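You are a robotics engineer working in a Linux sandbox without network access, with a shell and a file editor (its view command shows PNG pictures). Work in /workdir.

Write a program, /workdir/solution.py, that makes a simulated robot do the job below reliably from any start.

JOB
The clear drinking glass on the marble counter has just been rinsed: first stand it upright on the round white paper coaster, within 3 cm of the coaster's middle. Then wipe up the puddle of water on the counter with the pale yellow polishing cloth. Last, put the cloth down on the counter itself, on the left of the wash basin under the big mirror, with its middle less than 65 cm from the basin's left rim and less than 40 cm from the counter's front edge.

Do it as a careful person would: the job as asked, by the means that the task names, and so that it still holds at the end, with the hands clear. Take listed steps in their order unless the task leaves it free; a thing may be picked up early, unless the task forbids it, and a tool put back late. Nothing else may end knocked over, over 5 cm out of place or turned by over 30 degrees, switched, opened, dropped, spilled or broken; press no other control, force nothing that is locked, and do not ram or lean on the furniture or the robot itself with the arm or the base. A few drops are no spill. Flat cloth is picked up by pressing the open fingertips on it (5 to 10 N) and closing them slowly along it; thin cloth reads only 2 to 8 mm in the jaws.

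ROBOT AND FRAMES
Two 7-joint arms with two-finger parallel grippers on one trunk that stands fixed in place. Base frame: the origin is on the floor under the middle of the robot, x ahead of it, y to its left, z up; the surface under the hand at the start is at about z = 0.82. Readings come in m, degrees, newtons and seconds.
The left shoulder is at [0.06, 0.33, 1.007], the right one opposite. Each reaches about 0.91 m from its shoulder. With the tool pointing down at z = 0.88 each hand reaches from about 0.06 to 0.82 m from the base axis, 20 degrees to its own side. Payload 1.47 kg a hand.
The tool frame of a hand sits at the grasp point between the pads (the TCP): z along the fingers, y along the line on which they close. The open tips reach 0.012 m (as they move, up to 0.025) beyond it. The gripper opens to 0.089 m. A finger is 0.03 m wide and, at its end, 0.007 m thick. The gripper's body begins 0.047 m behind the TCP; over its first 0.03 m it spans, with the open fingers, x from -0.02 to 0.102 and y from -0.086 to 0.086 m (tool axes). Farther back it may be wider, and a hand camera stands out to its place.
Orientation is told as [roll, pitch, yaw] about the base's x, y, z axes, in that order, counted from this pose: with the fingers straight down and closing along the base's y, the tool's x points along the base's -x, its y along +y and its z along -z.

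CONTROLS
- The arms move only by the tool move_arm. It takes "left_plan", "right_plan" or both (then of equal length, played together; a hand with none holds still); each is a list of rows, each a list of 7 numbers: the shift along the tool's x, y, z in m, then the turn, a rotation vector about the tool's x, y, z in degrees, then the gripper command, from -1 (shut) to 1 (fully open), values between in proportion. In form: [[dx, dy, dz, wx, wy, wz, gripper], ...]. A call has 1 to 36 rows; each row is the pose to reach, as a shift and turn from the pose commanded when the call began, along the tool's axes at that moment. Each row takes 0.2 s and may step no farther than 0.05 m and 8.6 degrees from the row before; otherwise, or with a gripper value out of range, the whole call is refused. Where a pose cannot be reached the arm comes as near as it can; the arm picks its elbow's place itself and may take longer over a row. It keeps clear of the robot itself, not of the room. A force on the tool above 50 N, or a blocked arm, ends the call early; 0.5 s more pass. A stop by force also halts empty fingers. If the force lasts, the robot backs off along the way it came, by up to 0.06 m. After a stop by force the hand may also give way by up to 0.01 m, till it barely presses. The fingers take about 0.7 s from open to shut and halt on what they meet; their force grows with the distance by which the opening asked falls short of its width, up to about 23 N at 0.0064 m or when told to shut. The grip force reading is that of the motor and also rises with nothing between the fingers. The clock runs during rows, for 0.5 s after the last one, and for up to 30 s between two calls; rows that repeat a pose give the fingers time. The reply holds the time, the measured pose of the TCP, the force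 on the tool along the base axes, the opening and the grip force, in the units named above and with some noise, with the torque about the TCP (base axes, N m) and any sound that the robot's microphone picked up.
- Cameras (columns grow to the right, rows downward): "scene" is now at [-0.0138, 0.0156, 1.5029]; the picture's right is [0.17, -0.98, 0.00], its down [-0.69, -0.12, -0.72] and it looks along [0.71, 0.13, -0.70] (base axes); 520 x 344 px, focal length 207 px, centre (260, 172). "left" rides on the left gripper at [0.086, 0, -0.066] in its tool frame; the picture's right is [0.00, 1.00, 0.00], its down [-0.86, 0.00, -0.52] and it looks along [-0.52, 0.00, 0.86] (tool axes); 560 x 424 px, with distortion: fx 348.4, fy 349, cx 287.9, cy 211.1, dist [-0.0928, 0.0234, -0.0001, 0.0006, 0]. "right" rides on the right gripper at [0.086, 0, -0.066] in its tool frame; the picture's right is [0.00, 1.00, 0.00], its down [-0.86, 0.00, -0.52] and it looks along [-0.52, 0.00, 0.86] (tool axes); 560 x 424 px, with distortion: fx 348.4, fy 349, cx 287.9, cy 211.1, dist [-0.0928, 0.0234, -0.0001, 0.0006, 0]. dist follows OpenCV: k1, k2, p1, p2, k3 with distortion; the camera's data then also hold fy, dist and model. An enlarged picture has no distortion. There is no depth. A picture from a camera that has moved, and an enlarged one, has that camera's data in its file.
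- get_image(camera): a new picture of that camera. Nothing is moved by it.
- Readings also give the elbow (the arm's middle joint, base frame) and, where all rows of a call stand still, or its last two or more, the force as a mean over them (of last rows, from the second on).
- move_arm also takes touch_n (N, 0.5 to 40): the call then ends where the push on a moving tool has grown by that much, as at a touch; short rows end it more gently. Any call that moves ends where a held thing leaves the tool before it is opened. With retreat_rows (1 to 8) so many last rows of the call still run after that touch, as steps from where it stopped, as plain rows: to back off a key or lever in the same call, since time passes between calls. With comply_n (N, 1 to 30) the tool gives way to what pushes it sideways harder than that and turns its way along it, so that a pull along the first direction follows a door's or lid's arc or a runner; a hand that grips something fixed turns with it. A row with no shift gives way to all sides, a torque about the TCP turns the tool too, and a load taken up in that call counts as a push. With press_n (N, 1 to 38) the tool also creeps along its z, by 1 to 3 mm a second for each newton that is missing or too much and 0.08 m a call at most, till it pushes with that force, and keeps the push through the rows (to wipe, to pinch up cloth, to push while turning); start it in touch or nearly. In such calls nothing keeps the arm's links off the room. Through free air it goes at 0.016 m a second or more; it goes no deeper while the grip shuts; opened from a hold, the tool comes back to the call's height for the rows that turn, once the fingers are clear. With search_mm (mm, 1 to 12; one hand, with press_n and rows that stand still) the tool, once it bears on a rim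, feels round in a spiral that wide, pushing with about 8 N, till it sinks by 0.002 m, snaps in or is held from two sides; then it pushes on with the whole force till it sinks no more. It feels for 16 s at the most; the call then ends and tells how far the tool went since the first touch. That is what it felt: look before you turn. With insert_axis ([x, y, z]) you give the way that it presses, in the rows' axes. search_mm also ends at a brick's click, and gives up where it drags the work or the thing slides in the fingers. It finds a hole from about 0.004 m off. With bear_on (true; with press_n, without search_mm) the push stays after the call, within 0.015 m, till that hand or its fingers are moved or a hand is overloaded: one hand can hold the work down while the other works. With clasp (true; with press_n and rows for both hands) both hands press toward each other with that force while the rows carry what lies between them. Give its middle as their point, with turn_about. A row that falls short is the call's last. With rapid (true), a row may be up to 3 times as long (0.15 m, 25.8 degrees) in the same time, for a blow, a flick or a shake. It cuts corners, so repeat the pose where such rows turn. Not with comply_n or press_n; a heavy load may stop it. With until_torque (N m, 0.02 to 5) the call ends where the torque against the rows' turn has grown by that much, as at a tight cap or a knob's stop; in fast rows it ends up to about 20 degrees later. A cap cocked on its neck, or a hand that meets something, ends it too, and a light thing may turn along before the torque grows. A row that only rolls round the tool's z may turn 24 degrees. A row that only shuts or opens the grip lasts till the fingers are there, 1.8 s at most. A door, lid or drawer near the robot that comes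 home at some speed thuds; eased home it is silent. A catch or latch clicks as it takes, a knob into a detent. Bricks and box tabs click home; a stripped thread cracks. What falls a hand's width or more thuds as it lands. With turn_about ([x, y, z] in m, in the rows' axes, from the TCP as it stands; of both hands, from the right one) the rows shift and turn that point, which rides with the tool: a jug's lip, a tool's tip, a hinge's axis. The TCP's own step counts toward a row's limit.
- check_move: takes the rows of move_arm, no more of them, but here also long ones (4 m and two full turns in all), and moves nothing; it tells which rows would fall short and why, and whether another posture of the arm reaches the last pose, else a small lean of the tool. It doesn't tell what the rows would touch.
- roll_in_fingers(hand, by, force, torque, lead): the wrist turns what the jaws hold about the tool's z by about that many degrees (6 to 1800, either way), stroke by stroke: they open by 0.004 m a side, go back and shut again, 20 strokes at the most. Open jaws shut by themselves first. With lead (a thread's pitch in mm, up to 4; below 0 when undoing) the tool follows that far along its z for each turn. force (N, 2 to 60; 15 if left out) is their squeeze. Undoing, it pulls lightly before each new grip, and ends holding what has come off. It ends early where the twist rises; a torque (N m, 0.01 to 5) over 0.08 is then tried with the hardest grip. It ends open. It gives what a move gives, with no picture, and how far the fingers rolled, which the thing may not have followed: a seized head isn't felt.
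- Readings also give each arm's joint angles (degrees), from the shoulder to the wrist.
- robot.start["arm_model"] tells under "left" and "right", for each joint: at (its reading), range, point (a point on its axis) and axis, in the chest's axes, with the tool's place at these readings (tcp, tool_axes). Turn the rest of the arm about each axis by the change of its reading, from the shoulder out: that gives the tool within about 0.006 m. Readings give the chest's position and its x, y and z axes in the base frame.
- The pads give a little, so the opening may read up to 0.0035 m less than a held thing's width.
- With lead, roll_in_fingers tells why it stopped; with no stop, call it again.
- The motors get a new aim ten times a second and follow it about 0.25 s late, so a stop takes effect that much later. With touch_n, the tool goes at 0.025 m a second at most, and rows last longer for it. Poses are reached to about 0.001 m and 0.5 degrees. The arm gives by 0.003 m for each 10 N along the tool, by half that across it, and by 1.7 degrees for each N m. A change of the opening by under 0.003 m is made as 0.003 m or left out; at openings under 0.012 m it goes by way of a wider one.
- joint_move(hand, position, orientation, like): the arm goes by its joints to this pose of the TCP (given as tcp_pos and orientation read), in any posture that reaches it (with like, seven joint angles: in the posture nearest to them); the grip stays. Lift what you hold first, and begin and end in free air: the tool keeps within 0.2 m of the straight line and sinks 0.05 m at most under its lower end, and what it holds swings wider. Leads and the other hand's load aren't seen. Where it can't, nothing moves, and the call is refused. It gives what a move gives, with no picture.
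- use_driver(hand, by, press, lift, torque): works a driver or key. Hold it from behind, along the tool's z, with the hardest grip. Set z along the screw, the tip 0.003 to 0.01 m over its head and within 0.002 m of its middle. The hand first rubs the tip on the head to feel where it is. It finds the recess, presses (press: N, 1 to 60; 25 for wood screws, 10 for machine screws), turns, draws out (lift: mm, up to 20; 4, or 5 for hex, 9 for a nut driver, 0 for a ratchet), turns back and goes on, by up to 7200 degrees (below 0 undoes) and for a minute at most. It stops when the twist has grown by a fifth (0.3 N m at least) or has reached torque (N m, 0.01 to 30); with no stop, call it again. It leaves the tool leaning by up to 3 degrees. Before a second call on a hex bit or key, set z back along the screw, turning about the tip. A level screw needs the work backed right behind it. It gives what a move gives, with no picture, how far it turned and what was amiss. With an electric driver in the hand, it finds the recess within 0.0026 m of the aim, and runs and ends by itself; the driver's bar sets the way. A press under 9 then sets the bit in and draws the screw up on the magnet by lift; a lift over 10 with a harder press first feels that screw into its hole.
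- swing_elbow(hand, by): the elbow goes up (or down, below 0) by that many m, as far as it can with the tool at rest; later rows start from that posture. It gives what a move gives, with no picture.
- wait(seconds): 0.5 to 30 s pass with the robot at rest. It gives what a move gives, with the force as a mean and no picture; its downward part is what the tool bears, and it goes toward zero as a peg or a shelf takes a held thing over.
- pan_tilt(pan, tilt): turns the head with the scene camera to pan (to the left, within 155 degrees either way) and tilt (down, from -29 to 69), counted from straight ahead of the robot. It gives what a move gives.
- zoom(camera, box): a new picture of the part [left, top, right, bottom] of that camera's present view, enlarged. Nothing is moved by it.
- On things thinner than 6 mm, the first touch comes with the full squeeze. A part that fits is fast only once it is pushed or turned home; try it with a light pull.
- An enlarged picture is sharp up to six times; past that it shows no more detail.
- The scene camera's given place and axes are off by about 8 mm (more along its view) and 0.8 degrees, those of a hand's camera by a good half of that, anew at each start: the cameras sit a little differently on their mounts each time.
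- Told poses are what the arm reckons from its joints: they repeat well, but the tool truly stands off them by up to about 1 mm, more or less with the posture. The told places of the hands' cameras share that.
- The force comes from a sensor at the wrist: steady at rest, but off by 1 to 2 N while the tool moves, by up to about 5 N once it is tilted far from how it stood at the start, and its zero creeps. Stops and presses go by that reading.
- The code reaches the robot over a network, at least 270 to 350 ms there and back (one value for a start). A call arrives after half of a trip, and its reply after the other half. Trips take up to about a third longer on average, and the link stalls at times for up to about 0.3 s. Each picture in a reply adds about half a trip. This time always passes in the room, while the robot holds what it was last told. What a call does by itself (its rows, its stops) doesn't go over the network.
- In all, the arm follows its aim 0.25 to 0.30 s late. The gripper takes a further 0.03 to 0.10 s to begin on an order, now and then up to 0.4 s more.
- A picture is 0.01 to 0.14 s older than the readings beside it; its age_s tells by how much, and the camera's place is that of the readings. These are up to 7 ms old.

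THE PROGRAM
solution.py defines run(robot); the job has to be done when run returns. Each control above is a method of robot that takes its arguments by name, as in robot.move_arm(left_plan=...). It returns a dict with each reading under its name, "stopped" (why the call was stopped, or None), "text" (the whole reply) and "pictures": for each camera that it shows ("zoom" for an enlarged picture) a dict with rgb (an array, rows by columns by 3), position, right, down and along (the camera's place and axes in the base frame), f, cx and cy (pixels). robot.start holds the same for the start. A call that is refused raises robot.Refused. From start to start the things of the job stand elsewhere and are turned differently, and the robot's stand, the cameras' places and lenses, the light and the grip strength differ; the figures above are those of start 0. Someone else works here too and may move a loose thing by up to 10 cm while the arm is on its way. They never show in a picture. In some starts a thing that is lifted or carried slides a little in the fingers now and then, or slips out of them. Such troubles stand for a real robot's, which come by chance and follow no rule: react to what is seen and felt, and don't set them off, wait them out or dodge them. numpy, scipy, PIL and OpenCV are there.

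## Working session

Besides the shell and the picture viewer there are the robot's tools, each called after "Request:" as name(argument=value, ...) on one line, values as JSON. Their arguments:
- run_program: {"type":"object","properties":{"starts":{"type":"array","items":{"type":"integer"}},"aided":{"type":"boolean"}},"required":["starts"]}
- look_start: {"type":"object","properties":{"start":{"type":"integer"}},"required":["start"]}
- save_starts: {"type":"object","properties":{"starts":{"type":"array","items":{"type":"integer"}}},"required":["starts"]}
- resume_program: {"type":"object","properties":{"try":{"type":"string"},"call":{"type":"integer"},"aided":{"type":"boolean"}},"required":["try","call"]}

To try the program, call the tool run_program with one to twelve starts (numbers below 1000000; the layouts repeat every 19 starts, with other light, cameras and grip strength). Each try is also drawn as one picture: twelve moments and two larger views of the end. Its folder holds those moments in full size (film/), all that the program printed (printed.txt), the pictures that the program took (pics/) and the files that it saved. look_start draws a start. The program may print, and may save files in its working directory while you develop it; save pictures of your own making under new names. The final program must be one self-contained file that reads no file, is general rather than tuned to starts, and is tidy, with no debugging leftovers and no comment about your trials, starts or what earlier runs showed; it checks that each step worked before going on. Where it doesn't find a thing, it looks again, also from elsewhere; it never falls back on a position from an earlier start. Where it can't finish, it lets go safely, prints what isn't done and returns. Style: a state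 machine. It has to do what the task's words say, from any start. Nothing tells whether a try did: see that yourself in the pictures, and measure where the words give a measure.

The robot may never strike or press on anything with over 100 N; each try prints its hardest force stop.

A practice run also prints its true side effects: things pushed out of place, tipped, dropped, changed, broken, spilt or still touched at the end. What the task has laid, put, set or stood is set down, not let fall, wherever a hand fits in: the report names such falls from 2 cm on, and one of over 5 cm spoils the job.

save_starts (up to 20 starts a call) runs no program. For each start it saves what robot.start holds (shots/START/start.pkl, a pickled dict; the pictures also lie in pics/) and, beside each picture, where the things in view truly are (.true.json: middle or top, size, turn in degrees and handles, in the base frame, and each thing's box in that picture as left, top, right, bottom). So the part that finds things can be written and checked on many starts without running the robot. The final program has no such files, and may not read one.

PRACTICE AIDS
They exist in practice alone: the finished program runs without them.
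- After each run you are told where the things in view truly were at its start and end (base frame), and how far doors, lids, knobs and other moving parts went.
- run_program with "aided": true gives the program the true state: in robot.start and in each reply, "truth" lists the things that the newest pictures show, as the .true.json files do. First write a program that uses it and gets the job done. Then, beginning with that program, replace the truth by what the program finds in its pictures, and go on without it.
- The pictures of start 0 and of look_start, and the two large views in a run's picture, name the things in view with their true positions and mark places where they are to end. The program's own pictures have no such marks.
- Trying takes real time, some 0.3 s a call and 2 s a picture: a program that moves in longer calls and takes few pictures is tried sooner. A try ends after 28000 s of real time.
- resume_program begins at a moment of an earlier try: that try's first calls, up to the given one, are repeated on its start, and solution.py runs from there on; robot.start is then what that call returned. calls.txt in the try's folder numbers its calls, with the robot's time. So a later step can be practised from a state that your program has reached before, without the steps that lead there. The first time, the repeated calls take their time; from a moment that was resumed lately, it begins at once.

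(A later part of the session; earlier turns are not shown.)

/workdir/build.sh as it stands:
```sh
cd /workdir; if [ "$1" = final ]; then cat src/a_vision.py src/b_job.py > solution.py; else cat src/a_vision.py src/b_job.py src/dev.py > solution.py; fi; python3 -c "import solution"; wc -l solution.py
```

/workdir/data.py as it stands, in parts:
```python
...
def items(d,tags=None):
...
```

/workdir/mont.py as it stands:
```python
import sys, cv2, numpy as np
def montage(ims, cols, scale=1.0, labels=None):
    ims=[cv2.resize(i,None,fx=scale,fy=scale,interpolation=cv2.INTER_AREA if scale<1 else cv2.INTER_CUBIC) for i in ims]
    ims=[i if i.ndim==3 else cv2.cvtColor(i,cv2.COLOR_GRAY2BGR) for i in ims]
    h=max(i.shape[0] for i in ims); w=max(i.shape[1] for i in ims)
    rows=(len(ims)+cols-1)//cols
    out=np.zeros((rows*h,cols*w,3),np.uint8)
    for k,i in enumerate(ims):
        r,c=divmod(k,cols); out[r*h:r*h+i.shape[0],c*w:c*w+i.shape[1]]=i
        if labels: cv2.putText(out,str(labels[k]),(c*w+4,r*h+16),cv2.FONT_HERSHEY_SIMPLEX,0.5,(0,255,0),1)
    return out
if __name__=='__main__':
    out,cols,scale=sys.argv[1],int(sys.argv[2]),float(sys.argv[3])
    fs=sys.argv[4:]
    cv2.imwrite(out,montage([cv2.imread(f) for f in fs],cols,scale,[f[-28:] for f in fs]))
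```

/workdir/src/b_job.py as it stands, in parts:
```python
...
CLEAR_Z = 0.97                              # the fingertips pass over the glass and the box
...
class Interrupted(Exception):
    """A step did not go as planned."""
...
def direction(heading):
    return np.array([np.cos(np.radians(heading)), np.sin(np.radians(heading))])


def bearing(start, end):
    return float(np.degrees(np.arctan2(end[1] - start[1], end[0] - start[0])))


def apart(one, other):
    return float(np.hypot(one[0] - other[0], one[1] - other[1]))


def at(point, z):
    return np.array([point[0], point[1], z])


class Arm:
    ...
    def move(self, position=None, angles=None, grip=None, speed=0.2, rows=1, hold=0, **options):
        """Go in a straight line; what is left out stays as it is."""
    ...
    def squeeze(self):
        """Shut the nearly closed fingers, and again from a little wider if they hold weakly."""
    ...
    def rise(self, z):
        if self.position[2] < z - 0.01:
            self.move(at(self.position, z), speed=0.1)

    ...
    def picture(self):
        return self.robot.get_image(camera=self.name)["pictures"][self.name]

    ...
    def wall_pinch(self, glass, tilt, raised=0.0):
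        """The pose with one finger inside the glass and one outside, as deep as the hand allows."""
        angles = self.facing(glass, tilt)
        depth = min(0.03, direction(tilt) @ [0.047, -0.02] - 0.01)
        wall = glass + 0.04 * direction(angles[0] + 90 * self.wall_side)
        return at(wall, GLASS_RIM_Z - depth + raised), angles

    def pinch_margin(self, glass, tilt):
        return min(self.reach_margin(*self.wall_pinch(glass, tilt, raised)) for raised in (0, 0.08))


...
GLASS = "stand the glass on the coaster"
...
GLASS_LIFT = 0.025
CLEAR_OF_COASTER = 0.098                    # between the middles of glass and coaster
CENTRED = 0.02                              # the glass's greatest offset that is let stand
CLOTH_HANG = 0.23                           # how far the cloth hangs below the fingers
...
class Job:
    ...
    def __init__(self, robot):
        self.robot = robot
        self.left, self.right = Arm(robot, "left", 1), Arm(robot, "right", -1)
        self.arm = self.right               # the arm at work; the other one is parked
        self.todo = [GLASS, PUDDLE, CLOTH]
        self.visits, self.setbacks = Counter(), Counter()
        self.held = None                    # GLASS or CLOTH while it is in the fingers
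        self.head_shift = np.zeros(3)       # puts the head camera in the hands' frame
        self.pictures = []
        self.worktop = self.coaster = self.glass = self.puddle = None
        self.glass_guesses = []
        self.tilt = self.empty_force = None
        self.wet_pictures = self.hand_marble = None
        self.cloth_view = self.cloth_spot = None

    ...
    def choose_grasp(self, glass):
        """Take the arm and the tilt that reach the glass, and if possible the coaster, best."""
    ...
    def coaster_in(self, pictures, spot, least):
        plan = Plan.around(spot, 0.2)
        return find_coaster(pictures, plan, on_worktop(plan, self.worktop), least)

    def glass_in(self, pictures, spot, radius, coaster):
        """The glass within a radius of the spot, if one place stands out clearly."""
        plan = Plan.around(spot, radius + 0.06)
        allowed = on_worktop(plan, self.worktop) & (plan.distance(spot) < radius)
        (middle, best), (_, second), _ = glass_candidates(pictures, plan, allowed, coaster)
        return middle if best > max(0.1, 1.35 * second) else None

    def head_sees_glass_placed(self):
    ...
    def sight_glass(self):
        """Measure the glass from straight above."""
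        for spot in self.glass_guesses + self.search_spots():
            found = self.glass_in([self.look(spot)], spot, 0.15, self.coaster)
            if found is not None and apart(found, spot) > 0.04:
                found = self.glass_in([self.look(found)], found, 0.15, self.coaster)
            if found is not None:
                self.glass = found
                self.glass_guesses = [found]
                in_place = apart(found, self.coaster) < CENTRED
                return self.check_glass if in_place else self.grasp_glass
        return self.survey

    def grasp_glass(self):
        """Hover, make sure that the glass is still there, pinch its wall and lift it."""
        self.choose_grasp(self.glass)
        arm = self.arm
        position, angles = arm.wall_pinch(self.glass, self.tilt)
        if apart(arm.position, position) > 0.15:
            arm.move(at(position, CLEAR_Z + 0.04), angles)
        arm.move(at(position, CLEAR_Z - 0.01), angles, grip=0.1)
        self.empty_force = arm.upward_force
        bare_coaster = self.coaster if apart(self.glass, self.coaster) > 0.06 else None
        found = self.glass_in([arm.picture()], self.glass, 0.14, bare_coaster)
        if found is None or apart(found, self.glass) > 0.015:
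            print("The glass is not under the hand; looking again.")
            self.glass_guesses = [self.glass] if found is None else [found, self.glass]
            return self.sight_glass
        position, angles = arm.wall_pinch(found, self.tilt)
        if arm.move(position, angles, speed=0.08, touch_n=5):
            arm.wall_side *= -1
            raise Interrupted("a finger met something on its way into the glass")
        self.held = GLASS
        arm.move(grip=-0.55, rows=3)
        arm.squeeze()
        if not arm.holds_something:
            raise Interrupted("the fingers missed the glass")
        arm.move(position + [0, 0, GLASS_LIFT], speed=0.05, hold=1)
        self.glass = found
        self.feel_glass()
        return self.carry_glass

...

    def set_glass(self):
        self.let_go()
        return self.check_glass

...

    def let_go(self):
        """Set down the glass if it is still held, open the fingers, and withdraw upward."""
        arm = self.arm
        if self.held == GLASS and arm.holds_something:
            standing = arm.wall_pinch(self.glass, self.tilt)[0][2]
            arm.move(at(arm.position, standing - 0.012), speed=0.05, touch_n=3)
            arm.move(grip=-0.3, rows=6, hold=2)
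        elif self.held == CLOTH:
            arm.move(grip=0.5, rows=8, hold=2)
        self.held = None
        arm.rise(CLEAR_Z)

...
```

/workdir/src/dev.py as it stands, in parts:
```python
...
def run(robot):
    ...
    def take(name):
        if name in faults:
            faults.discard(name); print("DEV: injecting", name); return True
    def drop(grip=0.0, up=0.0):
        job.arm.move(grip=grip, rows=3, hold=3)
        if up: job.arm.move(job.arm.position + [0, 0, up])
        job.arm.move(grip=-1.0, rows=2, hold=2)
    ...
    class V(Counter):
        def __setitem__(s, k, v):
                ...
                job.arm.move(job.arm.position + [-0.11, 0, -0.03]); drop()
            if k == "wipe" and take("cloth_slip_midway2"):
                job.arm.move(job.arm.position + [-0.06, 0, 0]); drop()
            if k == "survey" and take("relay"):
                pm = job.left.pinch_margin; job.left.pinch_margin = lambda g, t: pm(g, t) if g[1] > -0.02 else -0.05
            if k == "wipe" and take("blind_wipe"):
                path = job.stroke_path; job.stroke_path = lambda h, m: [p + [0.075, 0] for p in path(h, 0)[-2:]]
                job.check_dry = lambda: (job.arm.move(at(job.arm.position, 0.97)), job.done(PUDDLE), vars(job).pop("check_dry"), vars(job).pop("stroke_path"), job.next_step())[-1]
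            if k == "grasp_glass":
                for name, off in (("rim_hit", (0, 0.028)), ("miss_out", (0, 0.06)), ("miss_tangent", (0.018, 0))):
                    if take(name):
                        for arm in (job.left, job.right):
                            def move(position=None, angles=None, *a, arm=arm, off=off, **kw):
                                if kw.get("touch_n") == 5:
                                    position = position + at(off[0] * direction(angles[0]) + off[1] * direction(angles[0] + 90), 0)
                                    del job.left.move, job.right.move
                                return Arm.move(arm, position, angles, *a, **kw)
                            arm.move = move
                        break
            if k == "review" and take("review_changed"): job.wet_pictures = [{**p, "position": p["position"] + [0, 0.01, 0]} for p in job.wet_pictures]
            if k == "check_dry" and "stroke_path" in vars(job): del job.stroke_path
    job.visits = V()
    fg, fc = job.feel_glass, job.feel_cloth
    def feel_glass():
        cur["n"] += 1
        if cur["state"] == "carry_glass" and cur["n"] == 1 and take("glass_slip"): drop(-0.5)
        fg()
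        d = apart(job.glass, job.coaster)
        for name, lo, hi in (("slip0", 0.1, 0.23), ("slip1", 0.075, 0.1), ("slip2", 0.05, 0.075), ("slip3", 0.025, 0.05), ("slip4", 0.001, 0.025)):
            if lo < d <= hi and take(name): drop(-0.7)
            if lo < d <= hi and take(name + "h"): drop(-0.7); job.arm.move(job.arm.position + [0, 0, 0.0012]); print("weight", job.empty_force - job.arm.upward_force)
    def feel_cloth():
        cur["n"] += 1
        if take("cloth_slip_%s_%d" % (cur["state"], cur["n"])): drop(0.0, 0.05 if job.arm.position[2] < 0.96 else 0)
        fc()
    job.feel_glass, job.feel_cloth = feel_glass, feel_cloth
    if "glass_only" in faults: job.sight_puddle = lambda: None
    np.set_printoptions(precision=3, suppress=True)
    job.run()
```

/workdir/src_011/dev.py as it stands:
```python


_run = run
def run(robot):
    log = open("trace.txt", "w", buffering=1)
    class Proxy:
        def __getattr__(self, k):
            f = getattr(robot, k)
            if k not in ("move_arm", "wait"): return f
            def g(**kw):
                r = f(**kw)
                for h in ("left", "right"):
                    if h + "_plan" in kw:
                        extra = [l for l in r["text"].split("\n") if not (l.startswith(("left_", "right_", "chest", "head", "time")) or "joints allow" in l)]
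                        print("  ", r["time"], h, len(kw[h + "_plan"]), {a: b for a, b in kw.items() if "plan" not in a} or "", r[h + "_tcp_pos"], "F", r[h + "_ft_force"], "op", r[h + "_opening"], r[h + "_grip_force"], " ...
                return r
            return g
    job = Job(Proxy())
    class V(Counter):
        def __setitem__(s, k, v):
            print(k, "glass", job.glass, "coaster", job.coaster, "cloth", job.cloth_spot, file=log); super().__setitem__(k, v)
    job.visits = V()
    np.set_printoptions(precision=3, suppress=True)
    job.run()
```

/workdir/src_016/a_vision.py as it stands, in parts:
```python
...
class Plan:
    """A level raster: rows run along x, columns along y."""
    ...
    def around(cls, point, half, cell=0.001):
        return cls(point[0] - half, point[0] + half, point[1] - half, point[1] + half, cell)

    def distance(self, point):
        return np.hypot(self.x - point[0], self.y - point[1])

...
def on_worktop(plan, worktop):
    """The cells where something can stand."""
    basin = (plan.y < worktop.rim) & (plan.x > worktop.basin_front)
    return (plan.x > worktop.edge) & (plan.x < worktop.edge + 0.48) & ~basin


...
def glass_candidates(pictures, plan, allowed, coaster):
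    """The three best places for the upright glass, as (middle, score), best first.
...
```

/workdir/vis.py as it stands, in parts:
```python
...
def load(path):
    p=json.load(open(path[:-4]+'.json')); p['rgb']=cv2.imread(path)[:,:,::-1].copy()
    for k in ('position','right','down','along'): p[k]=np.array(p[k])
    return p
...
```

```bash
cd /workdir && python3 mont.py tmp/m.png 3 0.9 runs/024_start9/pics/055_right.png runs/024_start9/pics/058_right.png runs/024_start14/pics/058_right.png runs/024_start14/pics/060_right.png runs/024_start8/pics/053_right.png runs/024_start8/pics/055_right.png
cat > tv16.py <<'E'
import sys,glob; sys.path.insert(0,'src')
from a_vision import *
from vis import load
cases={'024_start9':((0.475,0.13),(0.452,0.17),50),'024_start14':((0.481,0.134),(0.47,0.179),55),'024_start8':((0.578,0.128),(0.572,0.155),50)}
for d,(g,c,n0) in cases.items():
    g=np.array(g);c=np.array(c)
    for f in sorted(glob.glob('runs/%s/pics/*_right.png'%d)+glob.glob('runs/%s/pics/*_left.png'%d)):
        if int(f.split('/')[-1][:3])<n0: continue
        p=load(f)
        if p['position'][2]>1.075: 
            kind='view '
        else: kind='hover'
        a=p['position'][:2]+p['along'][:2]*(0.82-p['position'][2])/p['along'][2]
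        if np.linalg.norm(a-g)>0.13: continue
        s=f[5:]+' '+kind
        for co in (None,c):
            pl=Plan.around(g,0.2); C=glass_candidates([p],pl,pl.distance(g)<0.14,co)
            s+=' | '+' '.join('%.2f@%.3f'%(sc,np.linalg.norm(m-g)) for m,sc in C)
        print(s)
E
python3 tv16.py
```

```text
024_start9/pics/053_right.png view  | 0.23@0.059 0.18@0.004 0.10@0.031 | 0.15@0.005 0.06@0.099 0.06@0.093
024_start9/pics/055_right.png view  | 0.27@0.021 0.16@0.018 0.11@0.058 | 0.21@0.000 0.09@0.097 0.08@0.030
024_start9/pics/058_right.png hover | 0.20@0.004 0.20@0.043 0.10@0.049 | 0.13@0.004 0.09@0.139 0.07@0.049
024_start9/pics/060_right.png view  | 0.28@0.020 0.18@0.017 0.16@0.053 | 0.20@0.001 0.12@0.098 0.09@0.029
024_start9/pics/062_right.png hover | 0.20@0.004 0.19@0.060 0.10@0.135 | 0.13@0.004 0.10@0.138 0.08@0.080
024_start9/pics/065_right.png view  | 0.27@0.020 0.18@0.017 0.15@0.055 | 0.18@0.009 0.11@0.025 0.11@0.095
024_start9/pics/067_right.png hover | 0.22@0.004 0.19@0.060 0.11@0.138 | 0.15@0.004 0.11@0.138 0.08@0.048
024_start9/pics/069_right.png view  | 0.28@0.020 0.16@0.018 0.16@0.053 | 0.18@0.008 0.12@0.098 0.08@0.023
024_start9/pics/072_right.png hover | 0.19@0.046 0.18@0.003 0.12@0.036 | 0.13@0.004 0.11@0.133 0.11@0.036
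024_start9/pics/074_right.png view  | 0.28@0.021 0.14@0.056 0.14@0.018 | 0.18@0.000 0.11@0.098 0.08@0.114
024_start9/pics/077_right.png hover | 0.21@0.003 0.18@0.042 0.10@0.139 | 0.14@0.004 0.10@0.139 0.07@0.073
024_start9/pics/079_right.png view  | 0.28@0.021 0.16@0.018 0.14@0.053 | 0.19@0.007 0.11@0.097 0.10@0.023
024_start9/pics/081_right.png hover | 0.18@0.043 0.18@0.004 0.10@0.134 | 0.12@0.004 0.11@0.134 0.09@0.053
024_start9/pics/084_right.png view  | 0.27@0.022 0.15@0.017 0.12@0.099 | 0.19@0.009 0.13@0.099 0.11@0.021
024_start9/pics/086_right.png hover | 0.20@0.047 0.17@0.005 0.11@0.133 | 0.12@0.004 0.11@0.133 0.08@0.057
024_start14/pics/056_right.png view  | 0.22@0.036 0.11@0.002 0.09@0.063 | 0.09@0.003 0.06@0.042 0.05@0.046
024_start14/pics/058_right.png view  | 0.22@0.023 0.12@0.052 0.09@0.097 | 0.14@0.004 0.09@0.097 0.06@0.127
024_start14/pics/060_right.png hover | 0.17@0.030 0.13@0.050 0.13@0.005 | 0.12@0.004 0.09@0.063 0.07@0.034
024_start14/pics/063_right.png view  | 0.23@0.033 0.10@0.001 0.07@0.105 | 0.09@0.002 0.07@0.105 0.05@0.036
024_start14/pics/065_right.png view  | 0.20@0.024 0.09@0.099 0.08@0.011 | 0.12@0.004 0.09@0.099 0.07@0.029
024_start14/pics/067_right.png hover | 0.18@0.002 0.17@0.033 0.11@0.065 | 0.11@0.001 0.06@0.082 0.06@0.069
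024_start14/pics/070_right.png view  | 0.23@0.022 0.09@0.051 0.07@0.013 | 0.14@0.004 0.07@0.099 0.06@0.100
024_start14/pics/072_right.png hover | 0.16@0.034 0.15@0.002 0.12@0.064 | 0.10@0.001 0.08@0.067 0.07@0.140
024_start14/pics/075_right.png view  | 0.22@0.024 0.10@0.100 0.08@0.011 | 0.10@0.000 0.10@0.100 0.07@0.105
024_start14/pics/087_right.png view  | 0.20@0.053 0.15@0.032 0.11@0.004 | 0.11@0.004 0.07@0.087 0.06@0.085
024_start14/pics/090_right.png view  | 0.22@0.025 0.12@0.010 0.09@0.101 | 0.12@0.003 0.09@0.101 0.06@0.098
024_start14/pics/113_left.png view  | 0.26@0.033 0.13@0.005 0.09@0.064 | 0.10@0.002 0.06@0.120 0.06@0.043
024_start14/pics/115_left.png view  | 0.24@0.021 0.09@0.051 0.09@0.111 | 0.12@0.002 0.09@0.111 0.07@0.031
024_start14/pics/117_left.png hover | 0.19@0.002 0.19@0.031 0.08@0.083 | 0.14@0.001 0.08@0.083 0.07@0.037
024_start14/pics/119_left.png view  | 0.21@0.021 0.12@0.051 0.10@0.115 | 0.11@0.003 0.10@0.115 0.05@0.088
024_start14/pics/133_right.png view  | 0.19@0.052 0.14@0.005 0.12@0.032 | 0.11@0.004 0.07@0.077 0.06@0.061
024_start14/pics/135_right.png view  | 0.21@0.024 0.08@0.100 0.08@0.009 | 0.14@0.004 0.09@0.100 0.05@0.085
024_start14/pics/137_right.png hover | 0.17@0.003 0.16@0.035 0.13@0.068 | 0.12@0.003 0.07@0.062 0.06@0.115
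024_start8/pics/051_right.png view  | 0.34@0.017 0.09@0.086 0.09@0.014 | 0.14@0.001 0.09@0.086 0.09@0.030
024_start8/pics/053_right.png view  | 0.33@0.006 0.19@0.036 0.13@0.034 | 0.16@0.001 0.10@0.138 0.07@0.100
024_start8/pics/055_right.png hover | 0.28@0.004 0.21@0.035 0.10@0.088 | 0.10@0.004 0.10@0.037 0.07@0.138
024_start8/pics/058_right.png view  | 0.33@0.015 0.12@0.022 0.11@0.101 | 0.18@0.001 0.11@0.101 0.07@0.089
024_start8/pics/060_right.png hover | 0.28@0.004 0.22@0.033 0.10@0.106 | 0.12@0.004 0.09@0.137 0.09@0.042
024_start8/pics/063_right.png view  | 0.35@0.012 0.12@0.030 0.12@0.041 | 0.19@0.001 0.08@0.101 0.07@0.089
024_start8/pics/065_right.png hover | 0.27@0.004 0.20@0.034 0.11@0.087 | 0.11@0.006 0.09@0.034 0.07@0.043
024_start8/pics/068_right.png view  | 0.35@0.011 0.13@0.038 0.12@0.023 | 0.20@0.001 0.09@0.091 0.08@0.090
024_start8/pics/070_right.png hover | 0.29@0.005 0.22@0.034 0.11@0.087 | 0.12@0.004 0.09@0.038 0.07@0.099
024_start8/pics/079_right.png hover | 0.29@0.038 0.12@0.103 0.12@0.055 | 0.09@0.054 0.09@0.110 0.08@0.087
024_start8/pics/085_right.png view  | 0.38@0.029 0.11@0.048 0.10@0.061 | 0.23@0.030 0.09@0.071 0.08@0.111
```

View /workdir/tmp/m.png

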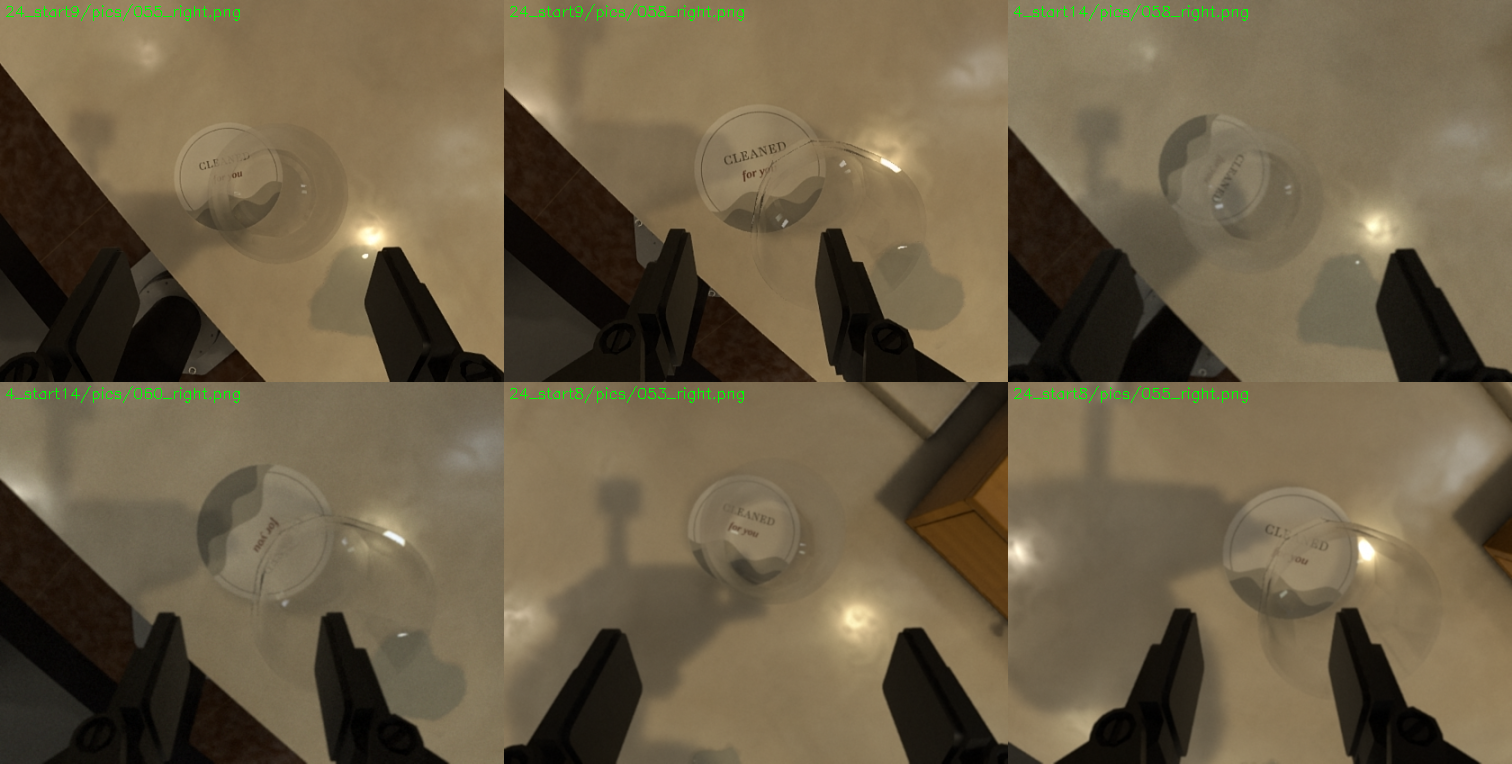

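```bash
cd /workdir && python3 - <<'E'
s=open('src/b_job.py').read()
def rep(old,new):
    global s
    assert s.count(old)==1,(s.count(old),old)
    s=s.replace(old,new)
rep('''        """The glass within a radius of the spot, if one place stands out clearly."""
        plan = Plan.around(spot, radius + 0.06)
        allowed = on_worktop(plan, self.worktop) & (plan.distance(spot) < radius)
        (middle, best), (_, second), _ = glass_candidates(pictures, plan, allowed, coaster)
        return middle if best > max(0.1, 1.35 * second) else None
''','''        """The glass near the spot: a clear match, or a faint one where it was last known."""
        plan = Plan.around(spot, radius + 0.06)
        allowed = on_worktop(plan, self.worktop) & (plan.distance(spot) < radius)
        candidates = glass_candidates(pictures, plan, allowed, coaster)
        (middle, best), (_, second), _ = candidates
        if best > max(0.1, 1.35 * second):
            return middle
        for middle, score in candidates:
            if score > 0.08 and self.glass is not None and apart(middle, self.glass) < UNMOVED:
                return middle
        return None
''')
rep('''CENTRED = 0.02 ''','''UNMOVED = 0.015                             # two sightings of a standing glass agree this well
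CENTRED = 0.02 ''')
a=s.index('    def grasp_glass(self):'); b=s.index('    def set_glass(self):')
s=s[:a]+'''    def reach_for_glass(self):
        """Hover with the fingers astride the glass's wall, and make sure that it is still there."""
        self.choose_grasp(self.glass)
        arm = self.arm
        position, angles = arm.wall_pinch(self.glass, self.tilt)
        if apart(arm.position, position) > 0.15:
            arm.move(at(position, CLEAR_Z + 0.04), angles)
        arm.move(at(position, CLEAR_Z - 0.01), angles, grip=0.1)
        found = self.glass_in([arm.picture()], self.glass, 0.14, self.coaster)
        if found is None or apart(found, self.glass) > UNMOVED:
            print("The glass is not under the hand; looking again.")
            self.glass_guesses = [self.glass] if found is None else [found, self.glass]
            return self.sight_glass
        self.glass = found
        return self.lift_glass

    def lift_glass(self):
        arm = self.arm
        self.empty_force = arm.upward_force
        position, angles = arm.wall_pinch(self.glass, self.tilt)
        if arm.move(position, angles, speed=0.08, touch_n=5):
            arm.wall_side *= -1
            raise Interrupted("a finger met something on its way into the glass")
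        self.held = GLASS
        arm.move(grip=-0.55, rows=3)
        arm.squeeze()
        if not arm.holds_something:
            raise Interrupted("the fingers missed the glass")
        arm.move(position + [0, 0, GLASS_LIFT], speed=0.05, hold=1)
        return self.carry_glass if self.glass_hangs() else self.renew_grip

    def glass_hangs(self):
        if not self.arm.holds_something:
            raise Interrupted("the glass has left the fingers")
        return self.empty_force - self.arm.upward_force > 1.8

    def renew_grip(self):
        print("The weight of the glass is not felt; gripping it afresh.")
        self.release()
        return self.lift_glass

    def carry_glass(self):
        """Carry the glass low, feeling for its weight, and follow the coaster if it has moved.

        A glass that has slid down in the fingers would push the coaster along, so the last
        steps are short, and they sink a little, so that such a glass bears on the counter.
        """
        arm = self.arm
        back = direction(bearing(self.coaster, self.glass))
        gap = apart(self.glass, self.coaster)
        while gap > 0:
            gap = max(gap - np.clip(gap - CLEAR_OF_COASTER, 0.025, 0.12), 0.0)
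            spot = self.coaster + gap * back
            if arm.pinch_margin(spot, self.tilt) < -0.01:
                raise Interrupted("the other arm has to take the glass on")
            raised = np.interp(gap, (0, CLEAR_OF_COASTER), (GLASS_LIFT - 0.006, GLASS_LIFT))
            arm.move(*arm.wall_pinch(spot, self.tilt, raised), speed=0.1)
            self.glass = spot
            if not self.glass_hangs():
                return self.renew_grip
        found = self.coaster_in([arm.picture()], self.coaster, 0.3)
        if found is not None:               # else the fingers hide it, and check_glass decides
            self.coaster = found
        return self.carry_glass if apart(self.coaster, self.glass) > 0.008 else self.set_glass

'''+s[b:]
s=s.replace('self.grasp_glass','self.reach_for_glass')
rep('''    def let_go(self):
        """Set down the glass if it is still held, open the fingers, and withdraw upward."""
''','''    def release(self):
        """Set down the glass if it is still held, and open the fingers."""
''')
rep('''        self.held = None
        arm.rise(CLEAR_Z)
''','''        self.held = None

    def let_go(self):
        self.release()
        self.arm.rise(CLEAR_Z)
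''')
open('src/b_job.py','w').write(s)

s=open('src/dev.py').read()
s=s.replace('if k == "grasp_glass":','if k == "lift_glass":')
rep('fg, fc = job.feel_glass, job.feel_cloth','fg, fc = job.glass_hangs, job.feel_cloth')
rep('job.feel_glass, job.feel_cloth = feel_glass','job.glass_hangs, job.feel_cloth = feel_glass')
rep('''        fg()
        d =''','''        if cur["state"] == "lift_glass" and take("lift_slip"): drop(-0.7)
        if cur["state"] == "lift_glass" and take("bad_zero"): job.empty_force -= 2.5
        d = apart(job.glass, job.coaster)
        for name, lo, hi in (("out1", 0.075, 0.1), ("out2", 0.05, 0.075), ("out3", 0.025, 0.05), ("out4", 0.001, 0.025)):
            if lo < d <= hi and take(name): drop(-0.5, 0.04)
        ok = fg()
        if not ok: return ok
        d =''')
rep('''print("weight", job.empty_force - job.arm.upward_force)
''','''print("weight", job.empty_force - job.arm.upward_force)
        return ok
''')
open('src/dev.py','w').write(s)
E
grep -n "picture(self)" -A2 src/b_job.py | head; sh build.sh; awk 'length>100' src/b_job.py; i=0; for f in "slip1" "slip2" "slip2 slip0" "slip3" "slip4" "lift_slip slip1h" "bad_zero slip2h" out2 out3 out3 out3 out4; do i=$((i+1)); echo "$f glass_only" > tmp/faults/f$(printf %02d $i); done; ls tmp/faults
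```

```text
143:    def picture(self):
144-        return self.robot.get_image(camera=self.name)["pictures"][self.name]
145-
1110 solution.py
f01
f02
f03
f04
f05
f06
f07
f08
f09
f10
f11
f12
```

Request:
run_program(starts=[9,14,8,15,16,17,18,19,20,21,22,23])

```text
start 9: the program ran to its end; ended at 110 s after 58 calls; force stops 0; side effects: none; picture: runs/025_start9/film.png
truly, at the start (base frame, m): drinking glass middle [0.656, -0.221, 0.864], turned -85.0 degrees; right coaster top [0.454, 0.167, 0.82], turned -7.0 degrees; polishing cloth middle [0.871, -0.108, 0.919], its own corners [[0.962, -0.001, 0.921], [0.964, -0.215, 0.921], [0.959, -0.22, 0.918], [0.999, 0.022, 0.918]], 54% lying open; wash counter top [0.56, 0.03, 0.82], turned -90.0 degrees; paper coaster middle [0.454, 0.167, 0.82], turned -28.0 degrees
truly, at the end (base frame, m): drinking glass middle [0.452, 0.173, 0.864], turned -37.0 degrees; right coaster top [0.454, 0.167, 0.82], turned -7.0 degrees; polishing cloth middle [0.871, -0.108, 0.919], its own corners [[0.962, -0.001, 0.921], [0.964, -0.215, 0.921], [0.959, -0.22, 0.918], [0.999, 0.022, 0.918]], 54% lying open; wash counter top [0.56, 0.03, 0.82], turned -90.0 degrees
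truly, parts that move: top supply drawer slides from 0 (shut) to 360 (open) mm: 0 at the start, 0 to 0 on the way, 0 at the end; bamboo box drawer slides from 0 (shut) to 150 (open) mm: 0 at the start, 0 to 0 on the way, 0 at the end; wash basin stopper turns from 0 (shut) to 90 (open) degrees: 90 at the start, 90 to 90 on the way, 90 at the end
DEV FAULT: out2 glass_only
DEV: injecting out2
carry_glass: the glass has left the fingers
Not done: wipe up the puddle; put the cloth down left of the basin.

start 14: the program ran to its end; ended at 108 s after 58 calls; force stops 0; side effects: none; picture: runs/025_start14/film.png
truly, at the start (base frame, m): drinking glass middle [0.482, -0.221, 0.864], turned -105.0 degrees; right coaster top [0.47, 0.176, 0.82], turned -144.0 degrees; polishing cloth middle [0.871, -0.108, 0.919], its own corners [[0.962, -0.001, 0.921], [0.964, -0.216, 0.921], [0.959, -0.221, 0.918], [0.999, 0.021, 0.918]], 54% lying open; wash counter top [0.56, 0.03, 0.82], turned -90.0 degrees; paper coaster middle [0.47, 0.176, 0.82], turned -165.0 degrees
truly, at the end (base frame, m): drinking glass middle [0.469, 0.182, 0.864], turned -52.0 degrees; right coaster top [0.47, 0.177, 0.82], turned -143.0 degrees; polishing cloth middle [0.871, -0.108, 0.919], its own corners [[0.962, -0.001, 0.921], [0.964, -0.216, 0.921], [0.959, -0.221, 0.918], [0.999, 0.021, 0.918]], 54% lying open; wash counter top [0.56, 0.03, 0.82], turned -90.0 degrees
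truly, parts that move: top supply drawer slides from 0 (shut) to 360 (open) mm: 0 at the start, 0 to 0 on the way, 0 at the end; bamboo box drawer slides from 0 (shut) to 150 (open) mm: 0 at the start, 0 to 0 on the way, 0 at the end
DEV FAULT: out3 glass_only
DEV: injecting out3
carry_glass: the glass has left the fingers
Not done: wipe up the puddle; put the cloth down left of the basin.

start 8: the program ran to its end; ended at 84 s after 43 calls; force stops 0; side effects: none; picture: runs/025_start8/film.png
truly, at the start (base frame, m): drinking glass middle [0.591, -0.1, 0.864], turned 10.0 degrees; right coaster top [0.57, 0.147, 0.82], turned -47.0 degrees; polishing cloth middle [0.771, -0.108, 0.919], its own corners [[0.862, -0.001, 0.921], [0.864, -0.216, 0.921], [0.859, -0.221, 0.918], [0.899, 0.021, 0.918]], 54% lying open; wash counter top [0.46, 0.03, 0.82], turned -90.0 degrees; paper coaster middle [0.57, 0.147, 0.82], turned -67.0 degrees
truly, at the end (base frame, m): drinking glass middle [0.571, 0.174, 0.864], turned 41.0 degrees; right coaster top [0.568, 0.168, 0.82], turned -47.0 degrees; polishing cloth middle [0.771, -0.108, 0.919], its own corners [[0.862, -0.001, 0.921], [0.864, -0.216, 0.921], [0.859, -0.221, 0.918], [0.899, 0.021, 0.918]], 54% lying open; wash counter top [0.46, 0.03, 0.82], turned -90.0 degrees; hair dryer middle [0.686, 0.745, 0.857], turned -90.0 degrees
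truly, parts that move: bamboo box drawer slides from 0 (shut) to 150 (open) mm: 0 at the start, 0 to 0 on the way, 0 at the end; top supply drawer slides from 0 (shut) to 360 (open) mm: 0 at the start, 0 to 0 on the way, 0 at the end; mirror light button slides from 0 (shut) to 4 (open) mm: -0 at the start, -0 to -0 on the way, -0 at the end
DEV FAULT: slip1 glass_only
DEV: injecting slip1
The weight of the glass is not felt; gripping it afresh.
Not done: wipe up the puddle; put the cloth down left of the basin.

start 15: the program ran to its end; ended at 65 s after 39 calls; force stops 0; side effects: none; picture: runs/025_start15/film.png
truly, at the start (base frame, m): drinking glass middle [0.682, -0.114, 0.864], turned 97.0 degrees; right coaster top [0.704, 0.296, 0.82], turned 146.0 degrees; polishing cloth middle [0.871, -0.108, 0.919], its own corners [[0.962, -0.001, 0.921], [0.964, -0.216, 0.921], [0.959, -0.221, 0.918], [0.999, 0.021, 0.918]], 54% lying open; wash counter top [0.56, 0.03, 0.82], turned -90.0 degrees; wash basin stopper middle [0.702, -0.575, 0.679], turned to 90.0 degrees (shut 0.0, open 90.0)
truly, at the end (base frame, m): drinking glass middle [0.712, 0.279, 0.864], turned 132.0 degrees; right coaster top [0.704, 0.296, 0.82], turned 146.0 degrees; polishing cloth middle [0.871, -0.108, 0.919], its own corners [[0.962, -0.001, 0.921], [0.964, -0.216, 0.921], [0.959, -0.221, 0.918], [0.999, 0.021, 0.918]], 54% lying open; wash counter top [0.56, 0.03, 0.82], turned -90.0 degrees
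truly, parts that move: wash basin stopper turns from 0 (shut) to 90 (open) degrees: 90 at the start, 90 to 90 on the way, 90 at the end; mirror light button slides from 0 (shut) to 4 (open) mm: -0 at the start, -0 to -0 on the way, -0 at the end; top supply drawer slides from 0 (shut) to 360 (open) mm: 0 at the start, 0 to 0 on the way, 0 at the end; bamboo box drawer slides from 0 (shut) to 150 (open) mm: 0 at the start, 0 to 0 on the way, 0 at the end
DEV FAULT: out4 glass_only
DEV: injecting out4
carry_glass: the glass has left the fingers
Not done: wipe up the puddle; put the cloth down left of the basin.

start 16: the program ran to its end; ended at 102 s after 59 calls; force stops 0; side effects: none; picture: runs/025_start16/film.png
truly, at the start (base frame, m): drinking glass middle [0.484, -0.196, 0.864], turned -73.0 degrees; right coaster top [0.71, 0.301, 0.82], turned -66.0 degrees; polishing cloth middle [0.821, -0.158, 0.919], its own corners [[0.912, -0.051, 0.921], [0.914, -0.265, 0.921], [0.909, -0.27, 0.918], [0.949, -0.028, 0.918]], 54% lying open; wash counter top [0.51, -0.02, 0.82], turned -90.0 degrees
truly, at the end (base frame, m): drinking glass middle [0.717, 0.303, 0.864], turned -3.0 degrees; right coaster top [0.71, 0.301, 0.82], turned -66.0 degrees; polishing cloth middle [0.821, -0.158, 0.919], its own corners [[0.912, -0.051, 0.921], [0.914, -0.265, 0.921], [0.909, -0.27, 0.918], [0.949, -0.028, 0.918]], 54% lying open; wash counter top [0.51, -0.02, 0.82], turned -90.0 degrees
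truly, parts that move: mirror light button slides from 0 (shut) to 4 (open) mm: -0 at the start, -0 to -0 on the way, -0 at the end; bamboo box drawer slides from 0 (shut) to 150 (open) mm: 0 at the start, 0 to 0 on the way, 0 at the end; top supply drawer slides from 0 (shut) to 360 (open) mm: 0 at the start, 0 to 0 on the way, 0 at the end
DEV FAULT: out3 glass_only
DEV: injecting out3
carry_glass: the glass has left the fingers
Not done: wipe up the puddle; put the cloth down left of the basin.

start 17: the program ran to its end; ended at 78 s after 43 calls; force stops 0; side effects: none; picture: runs/025_start17/film.png
truly, at the start (base frame, m): drinking glass middle [0.547, -0.148, 0.864], turned 54.0 degrees; right coaster top [0.63, 0.323, 0.82], turned -2.0 degrees; polishing cloth middle [0.821, -0.058, 0.919], its own corners [[0.912, 0.049, 0.921], [0.914, -0.166, 0.921], [0.909, -0.171, 0.918], [0.949, 0.071, 0.918]], 54% lying open; wash counter top [0.51, 0.08, 0.82], turned -90.0 degrees; paper coaster middle [0.63, 0.323, 0.82], turned -23.0 degrees
truly, at the end (base frame, m): drinking glass middle [0.632, 0.32, 0.864], turned 97.0 degrees; right coaster top [0.63, 0.323, 0.82], turned -2.0 degrees; polishing cloth middle [0.821, -0.058, 0.919], its own corners [[0.912, 0.049, 0.921], [0.914, -0.166, 0.921], [0.909, -0.171, 0.918], [0.949, 0.071, 0.918]], 54% lying open; wash counter top [0.51, 0.08, 0.82], turned -90.0 degrees
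truly, parts that move: top supply drawer slides from 0 (shut) to 360 (open) mm: 0 at the start, 0 to 0 on the way, 0 at the end; mirror light button slides from 0 (shut) to 4 (open) mm: -0 at the start, -0 to -0 on the way, -0 at the end; bamboo box drawer slides from 0 (shut) to 150 (open) mm: 0 at the start, 0 to 0 on the way, 0 at the end
DEV FAULT: slip2 glass_only
DEV: injecting slip2
The weight of the glass is not felt; gripping it afresh.
Not done: wipe up the puddle; put the cloth down left of the basin.

start 18: the program ran to its end; ended at 95 s after 44 calls; force stops 0; side effects: none; picture: runs/025_start18/film.png
truly, at the start (base frame, m): drinking glass middle [0.398, -0.3, 0.864], turned -133.0 degrees; right coaster top [0.517, 0.281, 0.82], turned -137.0 degrees; polishing cloth middle [0.821, -0.158, 0.919], its own corners [[0.912, -0.051, 0.921], [0.914, -0.265, 0.921], [0.909, -0.27, 0.918], [0.949, -0.028, 0.918]], 54% lying open; wash counter top [0.51, -0.02, 0.82], turned -90.0 degrees; paper coaster middle [0.517, 0.281, 0.82], turned -158.0 degrees
truly, at the end (base frame, m): drinking glass middle [0.52, 0.277, 0.864], turned -67.0 degrees; right coaster top [0.517, 0.279, 0.82], turned -136.0 degrees; polishing cloth middle [0.821, -0.158, 0.919], its own corners [[0.912, -0.051, 0.921], [0.914, -0.265, 0.921], [0.909, -0.27, 0.918], [0.949, -0.028, 0.918]], 54% lying open; wash counter top [0.51, -0.02, 0.82], turned -90.0 degrees
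truly, parts that move: top supply drawer slides from 0 (shut) to 360 (open) mm: 0 at the start, 0 to 0 on the way, 0 at the end; bamboo box drawer slides from 0 (shut) to 150 (open) mm: 0 at the start, 0 to 0 on the way, 0 at the end
DEV FAULT: slip4 glass_only
DEV: injecting slip4
The weight of the glass is not felt; gripping it afresh.
Not done: wipe up the puddle; put the cloth down left of the basin.

start 19: the program ran to its end; ended at 114 s after 60 calls; force stops 0; side effects: none; picture: runs/025_start19/film.png
truly, at the start (base frame, m): drinking glass middle [0.649, -0.193, 0.864], turned -151.0 degrees; right coaster top [0.589, 0.187, 0.82], turned -131.0 degrees; polishing cloth middle [0.821, -0.108, 0.919], its own corners [[0.912, -0.001, 0.921], [0.914, -0.216, 0.921], [0.909, -0.221, 0.918], [0.949, 0.021, 0.918]], 54% lying open; wash counter top [0.51, 0.03, 0.82], turned -90.0 degrees; paper coaster middle [0.589, 0.187, 0.82], turned -151.0 degrees
truly, at the end (base frame, m): drinking glass middle [0.594, 0.188, 0.864], turned -109.0 degrees; right coaster top [0.589, 0.187, 0.82], turned -131.0 degrees; polishing cloth middle [0.821, -0.108, 0.919], its own corners [[0.912, -0.001, 0.921], [0.914, -0.216, 0.921], [0.909, -0.221, 0.918], [0.949, 0.021, 0.918]], 54% lying open; wash counter top [0.51, 0.03, 0.82], turned -90.0 degrees
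truly, parts that move: top supply drawer slides from 0 (shut) to 360 (open) mm: 0 at the start, 0 to 0 on the way, 0 at the end; bamboo box drawer slides from 0 (shut) to 150 (open) mm: 0 at the start, 0 to 0 on the way, 0 at the end; mirror light button slides from 0 (shut) to 4 (open) mm: -0 at the start, -0 to -0 on the way, -0 at the end
DEV FAULT: out3 glass_only
DEV: injecting out3
carry_glass: the glass has left the fingers
Not done: wipe up the puddle; put the cloth down left of the basin.

start 20: the program ran to its end; ended at 97 s after 55 calls; force stops 0; side effects: none; picture: runs/025_start20/film.png
truly, at the start (base frame, m): drinking glass middle [0.409, -0.205, 0.864], turned 83.0 degrees; right coaster top [0.643, 0.266, 0.82], turned -43.0 degrees; polishing cloth middle [0.771, -0.108, 0.919], its own corners [[0.862, -0.001, 0.921], [0.864, -0.215, 0.921], [0.859, -0.22, 0.918], [0.899, 0.022, 0.918]], 54% lying open; wash counter top [0.46, 0.03, 0.82], turned -90.0 degrees; paper coaster middle [0.643, 0.266, 0.82], turned -64.0 degrees
truly, at the end (base frame, m): drinking glass middle [0.645, 0.268, 0.864], turned 140.0 degrees; right coaster top [0.643, 0.266, 0.82], turned -43.0 degrees; polishing cloth middle [0.771, -0.108, 0.919], its own corners [[0.862, -0.001, 0.921], [0.864, -0.215, 0.921], [0.859, -0.22, 0.918], [0.899, 0.022, 0.918]], 54% lying open; wash counter top [0.46, 0.03, 0.82], turned -90.0 degrees; hair dryer middle [0.686, 0.745, 0.857], turned -90.0 degrees
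truly, parts that move: mirror light button slides from 0 (shut) to 4 (open) mm: -0 at the start, -0 to -0 on the way, -0 at the end; bamboo box drawer slides from 0 (shut) to 150 (open) mm: 0 at the start, 0 to 0 on the way, 0 at the end; top supply drawer slides from 0 (shut) to 360 (open) mm: 0 at the start, 0 to 0 on the way, 0 at the end
DEV FAULT: slip2 slip0 glass_only
The glass is not under the hand; looking again.
DEV: injecting slip0
The weight of the glass is not felt; gripping it afresh.
DEV: injecting slip2
The weight of the glass is not felt; gripping it afresh.
Not done: wipe up the puddle; put the cloth down left of the basin.

start 21: the program ran to its end; ended at 94 s after 56 calls; force stops 0; side effects: none; picture: runs/025_start21/film.png
truly, at the start (base frame, m): drinking glass middle [0.632, -0.153, 0.864], turned -15.0 degrees; right coaster top [0.646, 0.399, 0.82], turned -177.0 degrees; polishing cloth middle [0.871, -0.058, 0.919], its own corners [[0.962, 0.049, 0.921], [0.964, -0.165, 0.921], [0.959, -0.17, 0.918], [0.999, 0.072, 0.918]], 54% lying open; wash counter top [0.56, 0.08, 0.82], turned -90.0 degrees; paper coaster middle [0.646, 0.399, 0.82], turned 162.0 degrees
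truly, at the end (base frame, m): drinking glass middle [0.651, 0.399, 0.864], turned 37.0 degrees; right coaster top [0.646, 0.399, 0.82], turned -177.0 degrees; polishing cloth middle [0.871, -0.058, 0.919], its own corners [[0.962, 0.049, 0.921], [0.964, -0.165, 0.921], [0.959, -0.17, 0.918], [0.999, 0.072, 0.918]], 54% lying open; wash counter top [0.56, 0.08, 0.82], turned -90.0 degrees
truly, parts that move: top supply drawer slides from 0 (shut) to 360 (open) mm: 0 at the start, 0 to 0 on the way, 0 at the end; bamboo box drawer slides from 0 (shut) to 150 (open) mm: 0 at the start, 0 to 0 on the way, 0 at the end
DEV FAULT: bad_zero slip2h glass_only
The glass is not under the hand; looking again.
DEV: injecting bad_zero
The weight of the glass is not felt; gripping it afresh.
DEV: injecting slip2h
weight 1.4
The weight of the glass is not felt; gripping it afresh.
Not done: wipe up the puddle; put the cloth down left of the basin.

start 22: the program ran to its end; ended at 88 s after 43 calls; force stops 0; side effects: none; picture: runs/025_start22/film.png
truly, at the start (base frame, m): drinking glass middle [0.544, -0.218, 0.864], turned -150.0 degrees; right coaster top [0.404, 0.305, 0.82], turned -103.0 degrees; polishing cloth middle [0.821, -0.058, 0.919], its own corners [[0.912, 0.049, 0.921], [0.914, -0.166, 0.921], [0.909, -0.171, 0.918], [0.949, 0.071, 0.918]], 54% lying open; wash counter top [0.51, 0.08, 0.82], turned -90.0 degrees; paper coaster middle [0.404, 0.305, 0.82], turned -124.0 degrees
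truly, at the end (base frame, m): drinking glass middle [0.406, 0.31, 0.864], turned -91.0 degrees; right coaster top [0.404, 0.305, 0.82], turned -103.0 degrees; polishing cloth middle [0.821, -0.058, 0.919], its own corners [[0.912, 0.049, 0.921], [0.914, -0.166, 0.921], [0.909, -0.171, 0.918], [0.949, 0.071, 0.918]], 54% lying open; wash counter top [0.51, 0.08, 0.82], turned -90.0 degrees
truly, parts that move: top supply drawer slides from 0 (shut) to 360 (open) mm: 0 at the start, 0 to 0 on the way, 0 at the end; bamboo box drawer slides from 0 (shut) to 150 (open) mm: 0 at the start, 0 to 0 on the way, 0 at the end; wash basin stopper turns from 0 (shut) to 90 (open) degrees: 90 at the start, 90 to 90 on the way, 90 at the end
DEV FAULT: slip3 glass_only
DEV: injecting slip3
The weight of the glass is not felt; gripping it afresh.
Not done: wipe up the puddle; put the cloth down left of the basin.

start 23: the program ran to its end; ended at 106 s after 55 calls; force stops 0; side effects: none; picture: runs/025_start23/film.png
truly, at the start (base frame, m): drinking glass middle [0.516, -0.131, 0.864], turned 16.0 degrees; right coaster top [0.459, 0.213, 0.82], turned 99.0 degrees; polishing cloth middle [0.771, -0.158, 0.919], its own corners [[0.862, -0.051, 0.921], [0.864, -0.266, 0.921], [0.859, -0.271, 0.918], [0.899, -0.029, 0.918]], 54% lying open; wash counter top [0.46, -0.02, 0.82], turned -90.0 degrees; paper coaster middle [0.459, 0.213, 0.82], turned 78.0 degrees
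truly, at the end (base frame, m): drinking glass middle [0.457, 0.213, 0.864], turned 54.0 degrees; right coaster top [0.459, 0.213, 0.82], turned 99.0 degrees; polishing cloth middle [0.771, -0.158, 0.919], its own corners [[0.862, -0.051, 0.921], [0.864, -0.266, 0.921], [0.859, -0.271, 0.918], [0.899, -0.029, 0.918]], 54% lying open; wash counter top [0.46, -0.02, 0.82], turned -90.0 degrees; hair dryer middle [0.686, 0.695, 0.857], turned -90.0 degrees
truly, parts that move: top supply drawer slides from 0 (shut) to 360 (open) mm: 0 at the start, 0 to 0 on the way, 0 at the end; bamboo box drawer slides from 0 (shut) to 150 (open) mm: 0 at the start, 0 to 0 on the way, 0 at the end
DEV FAULT: lift_slip slip1h glass_only
The glass is not under the hand; looking again.
DEV: injecting lift_slip
The weight of the glass is not felt; gripping it afresh.
DEV: injecting slip1h
weight -0.4
The weight of the glass is not felt; gripping it afresh.
Not done: wipe up the puddle; put the cloth down left of the basin.
```

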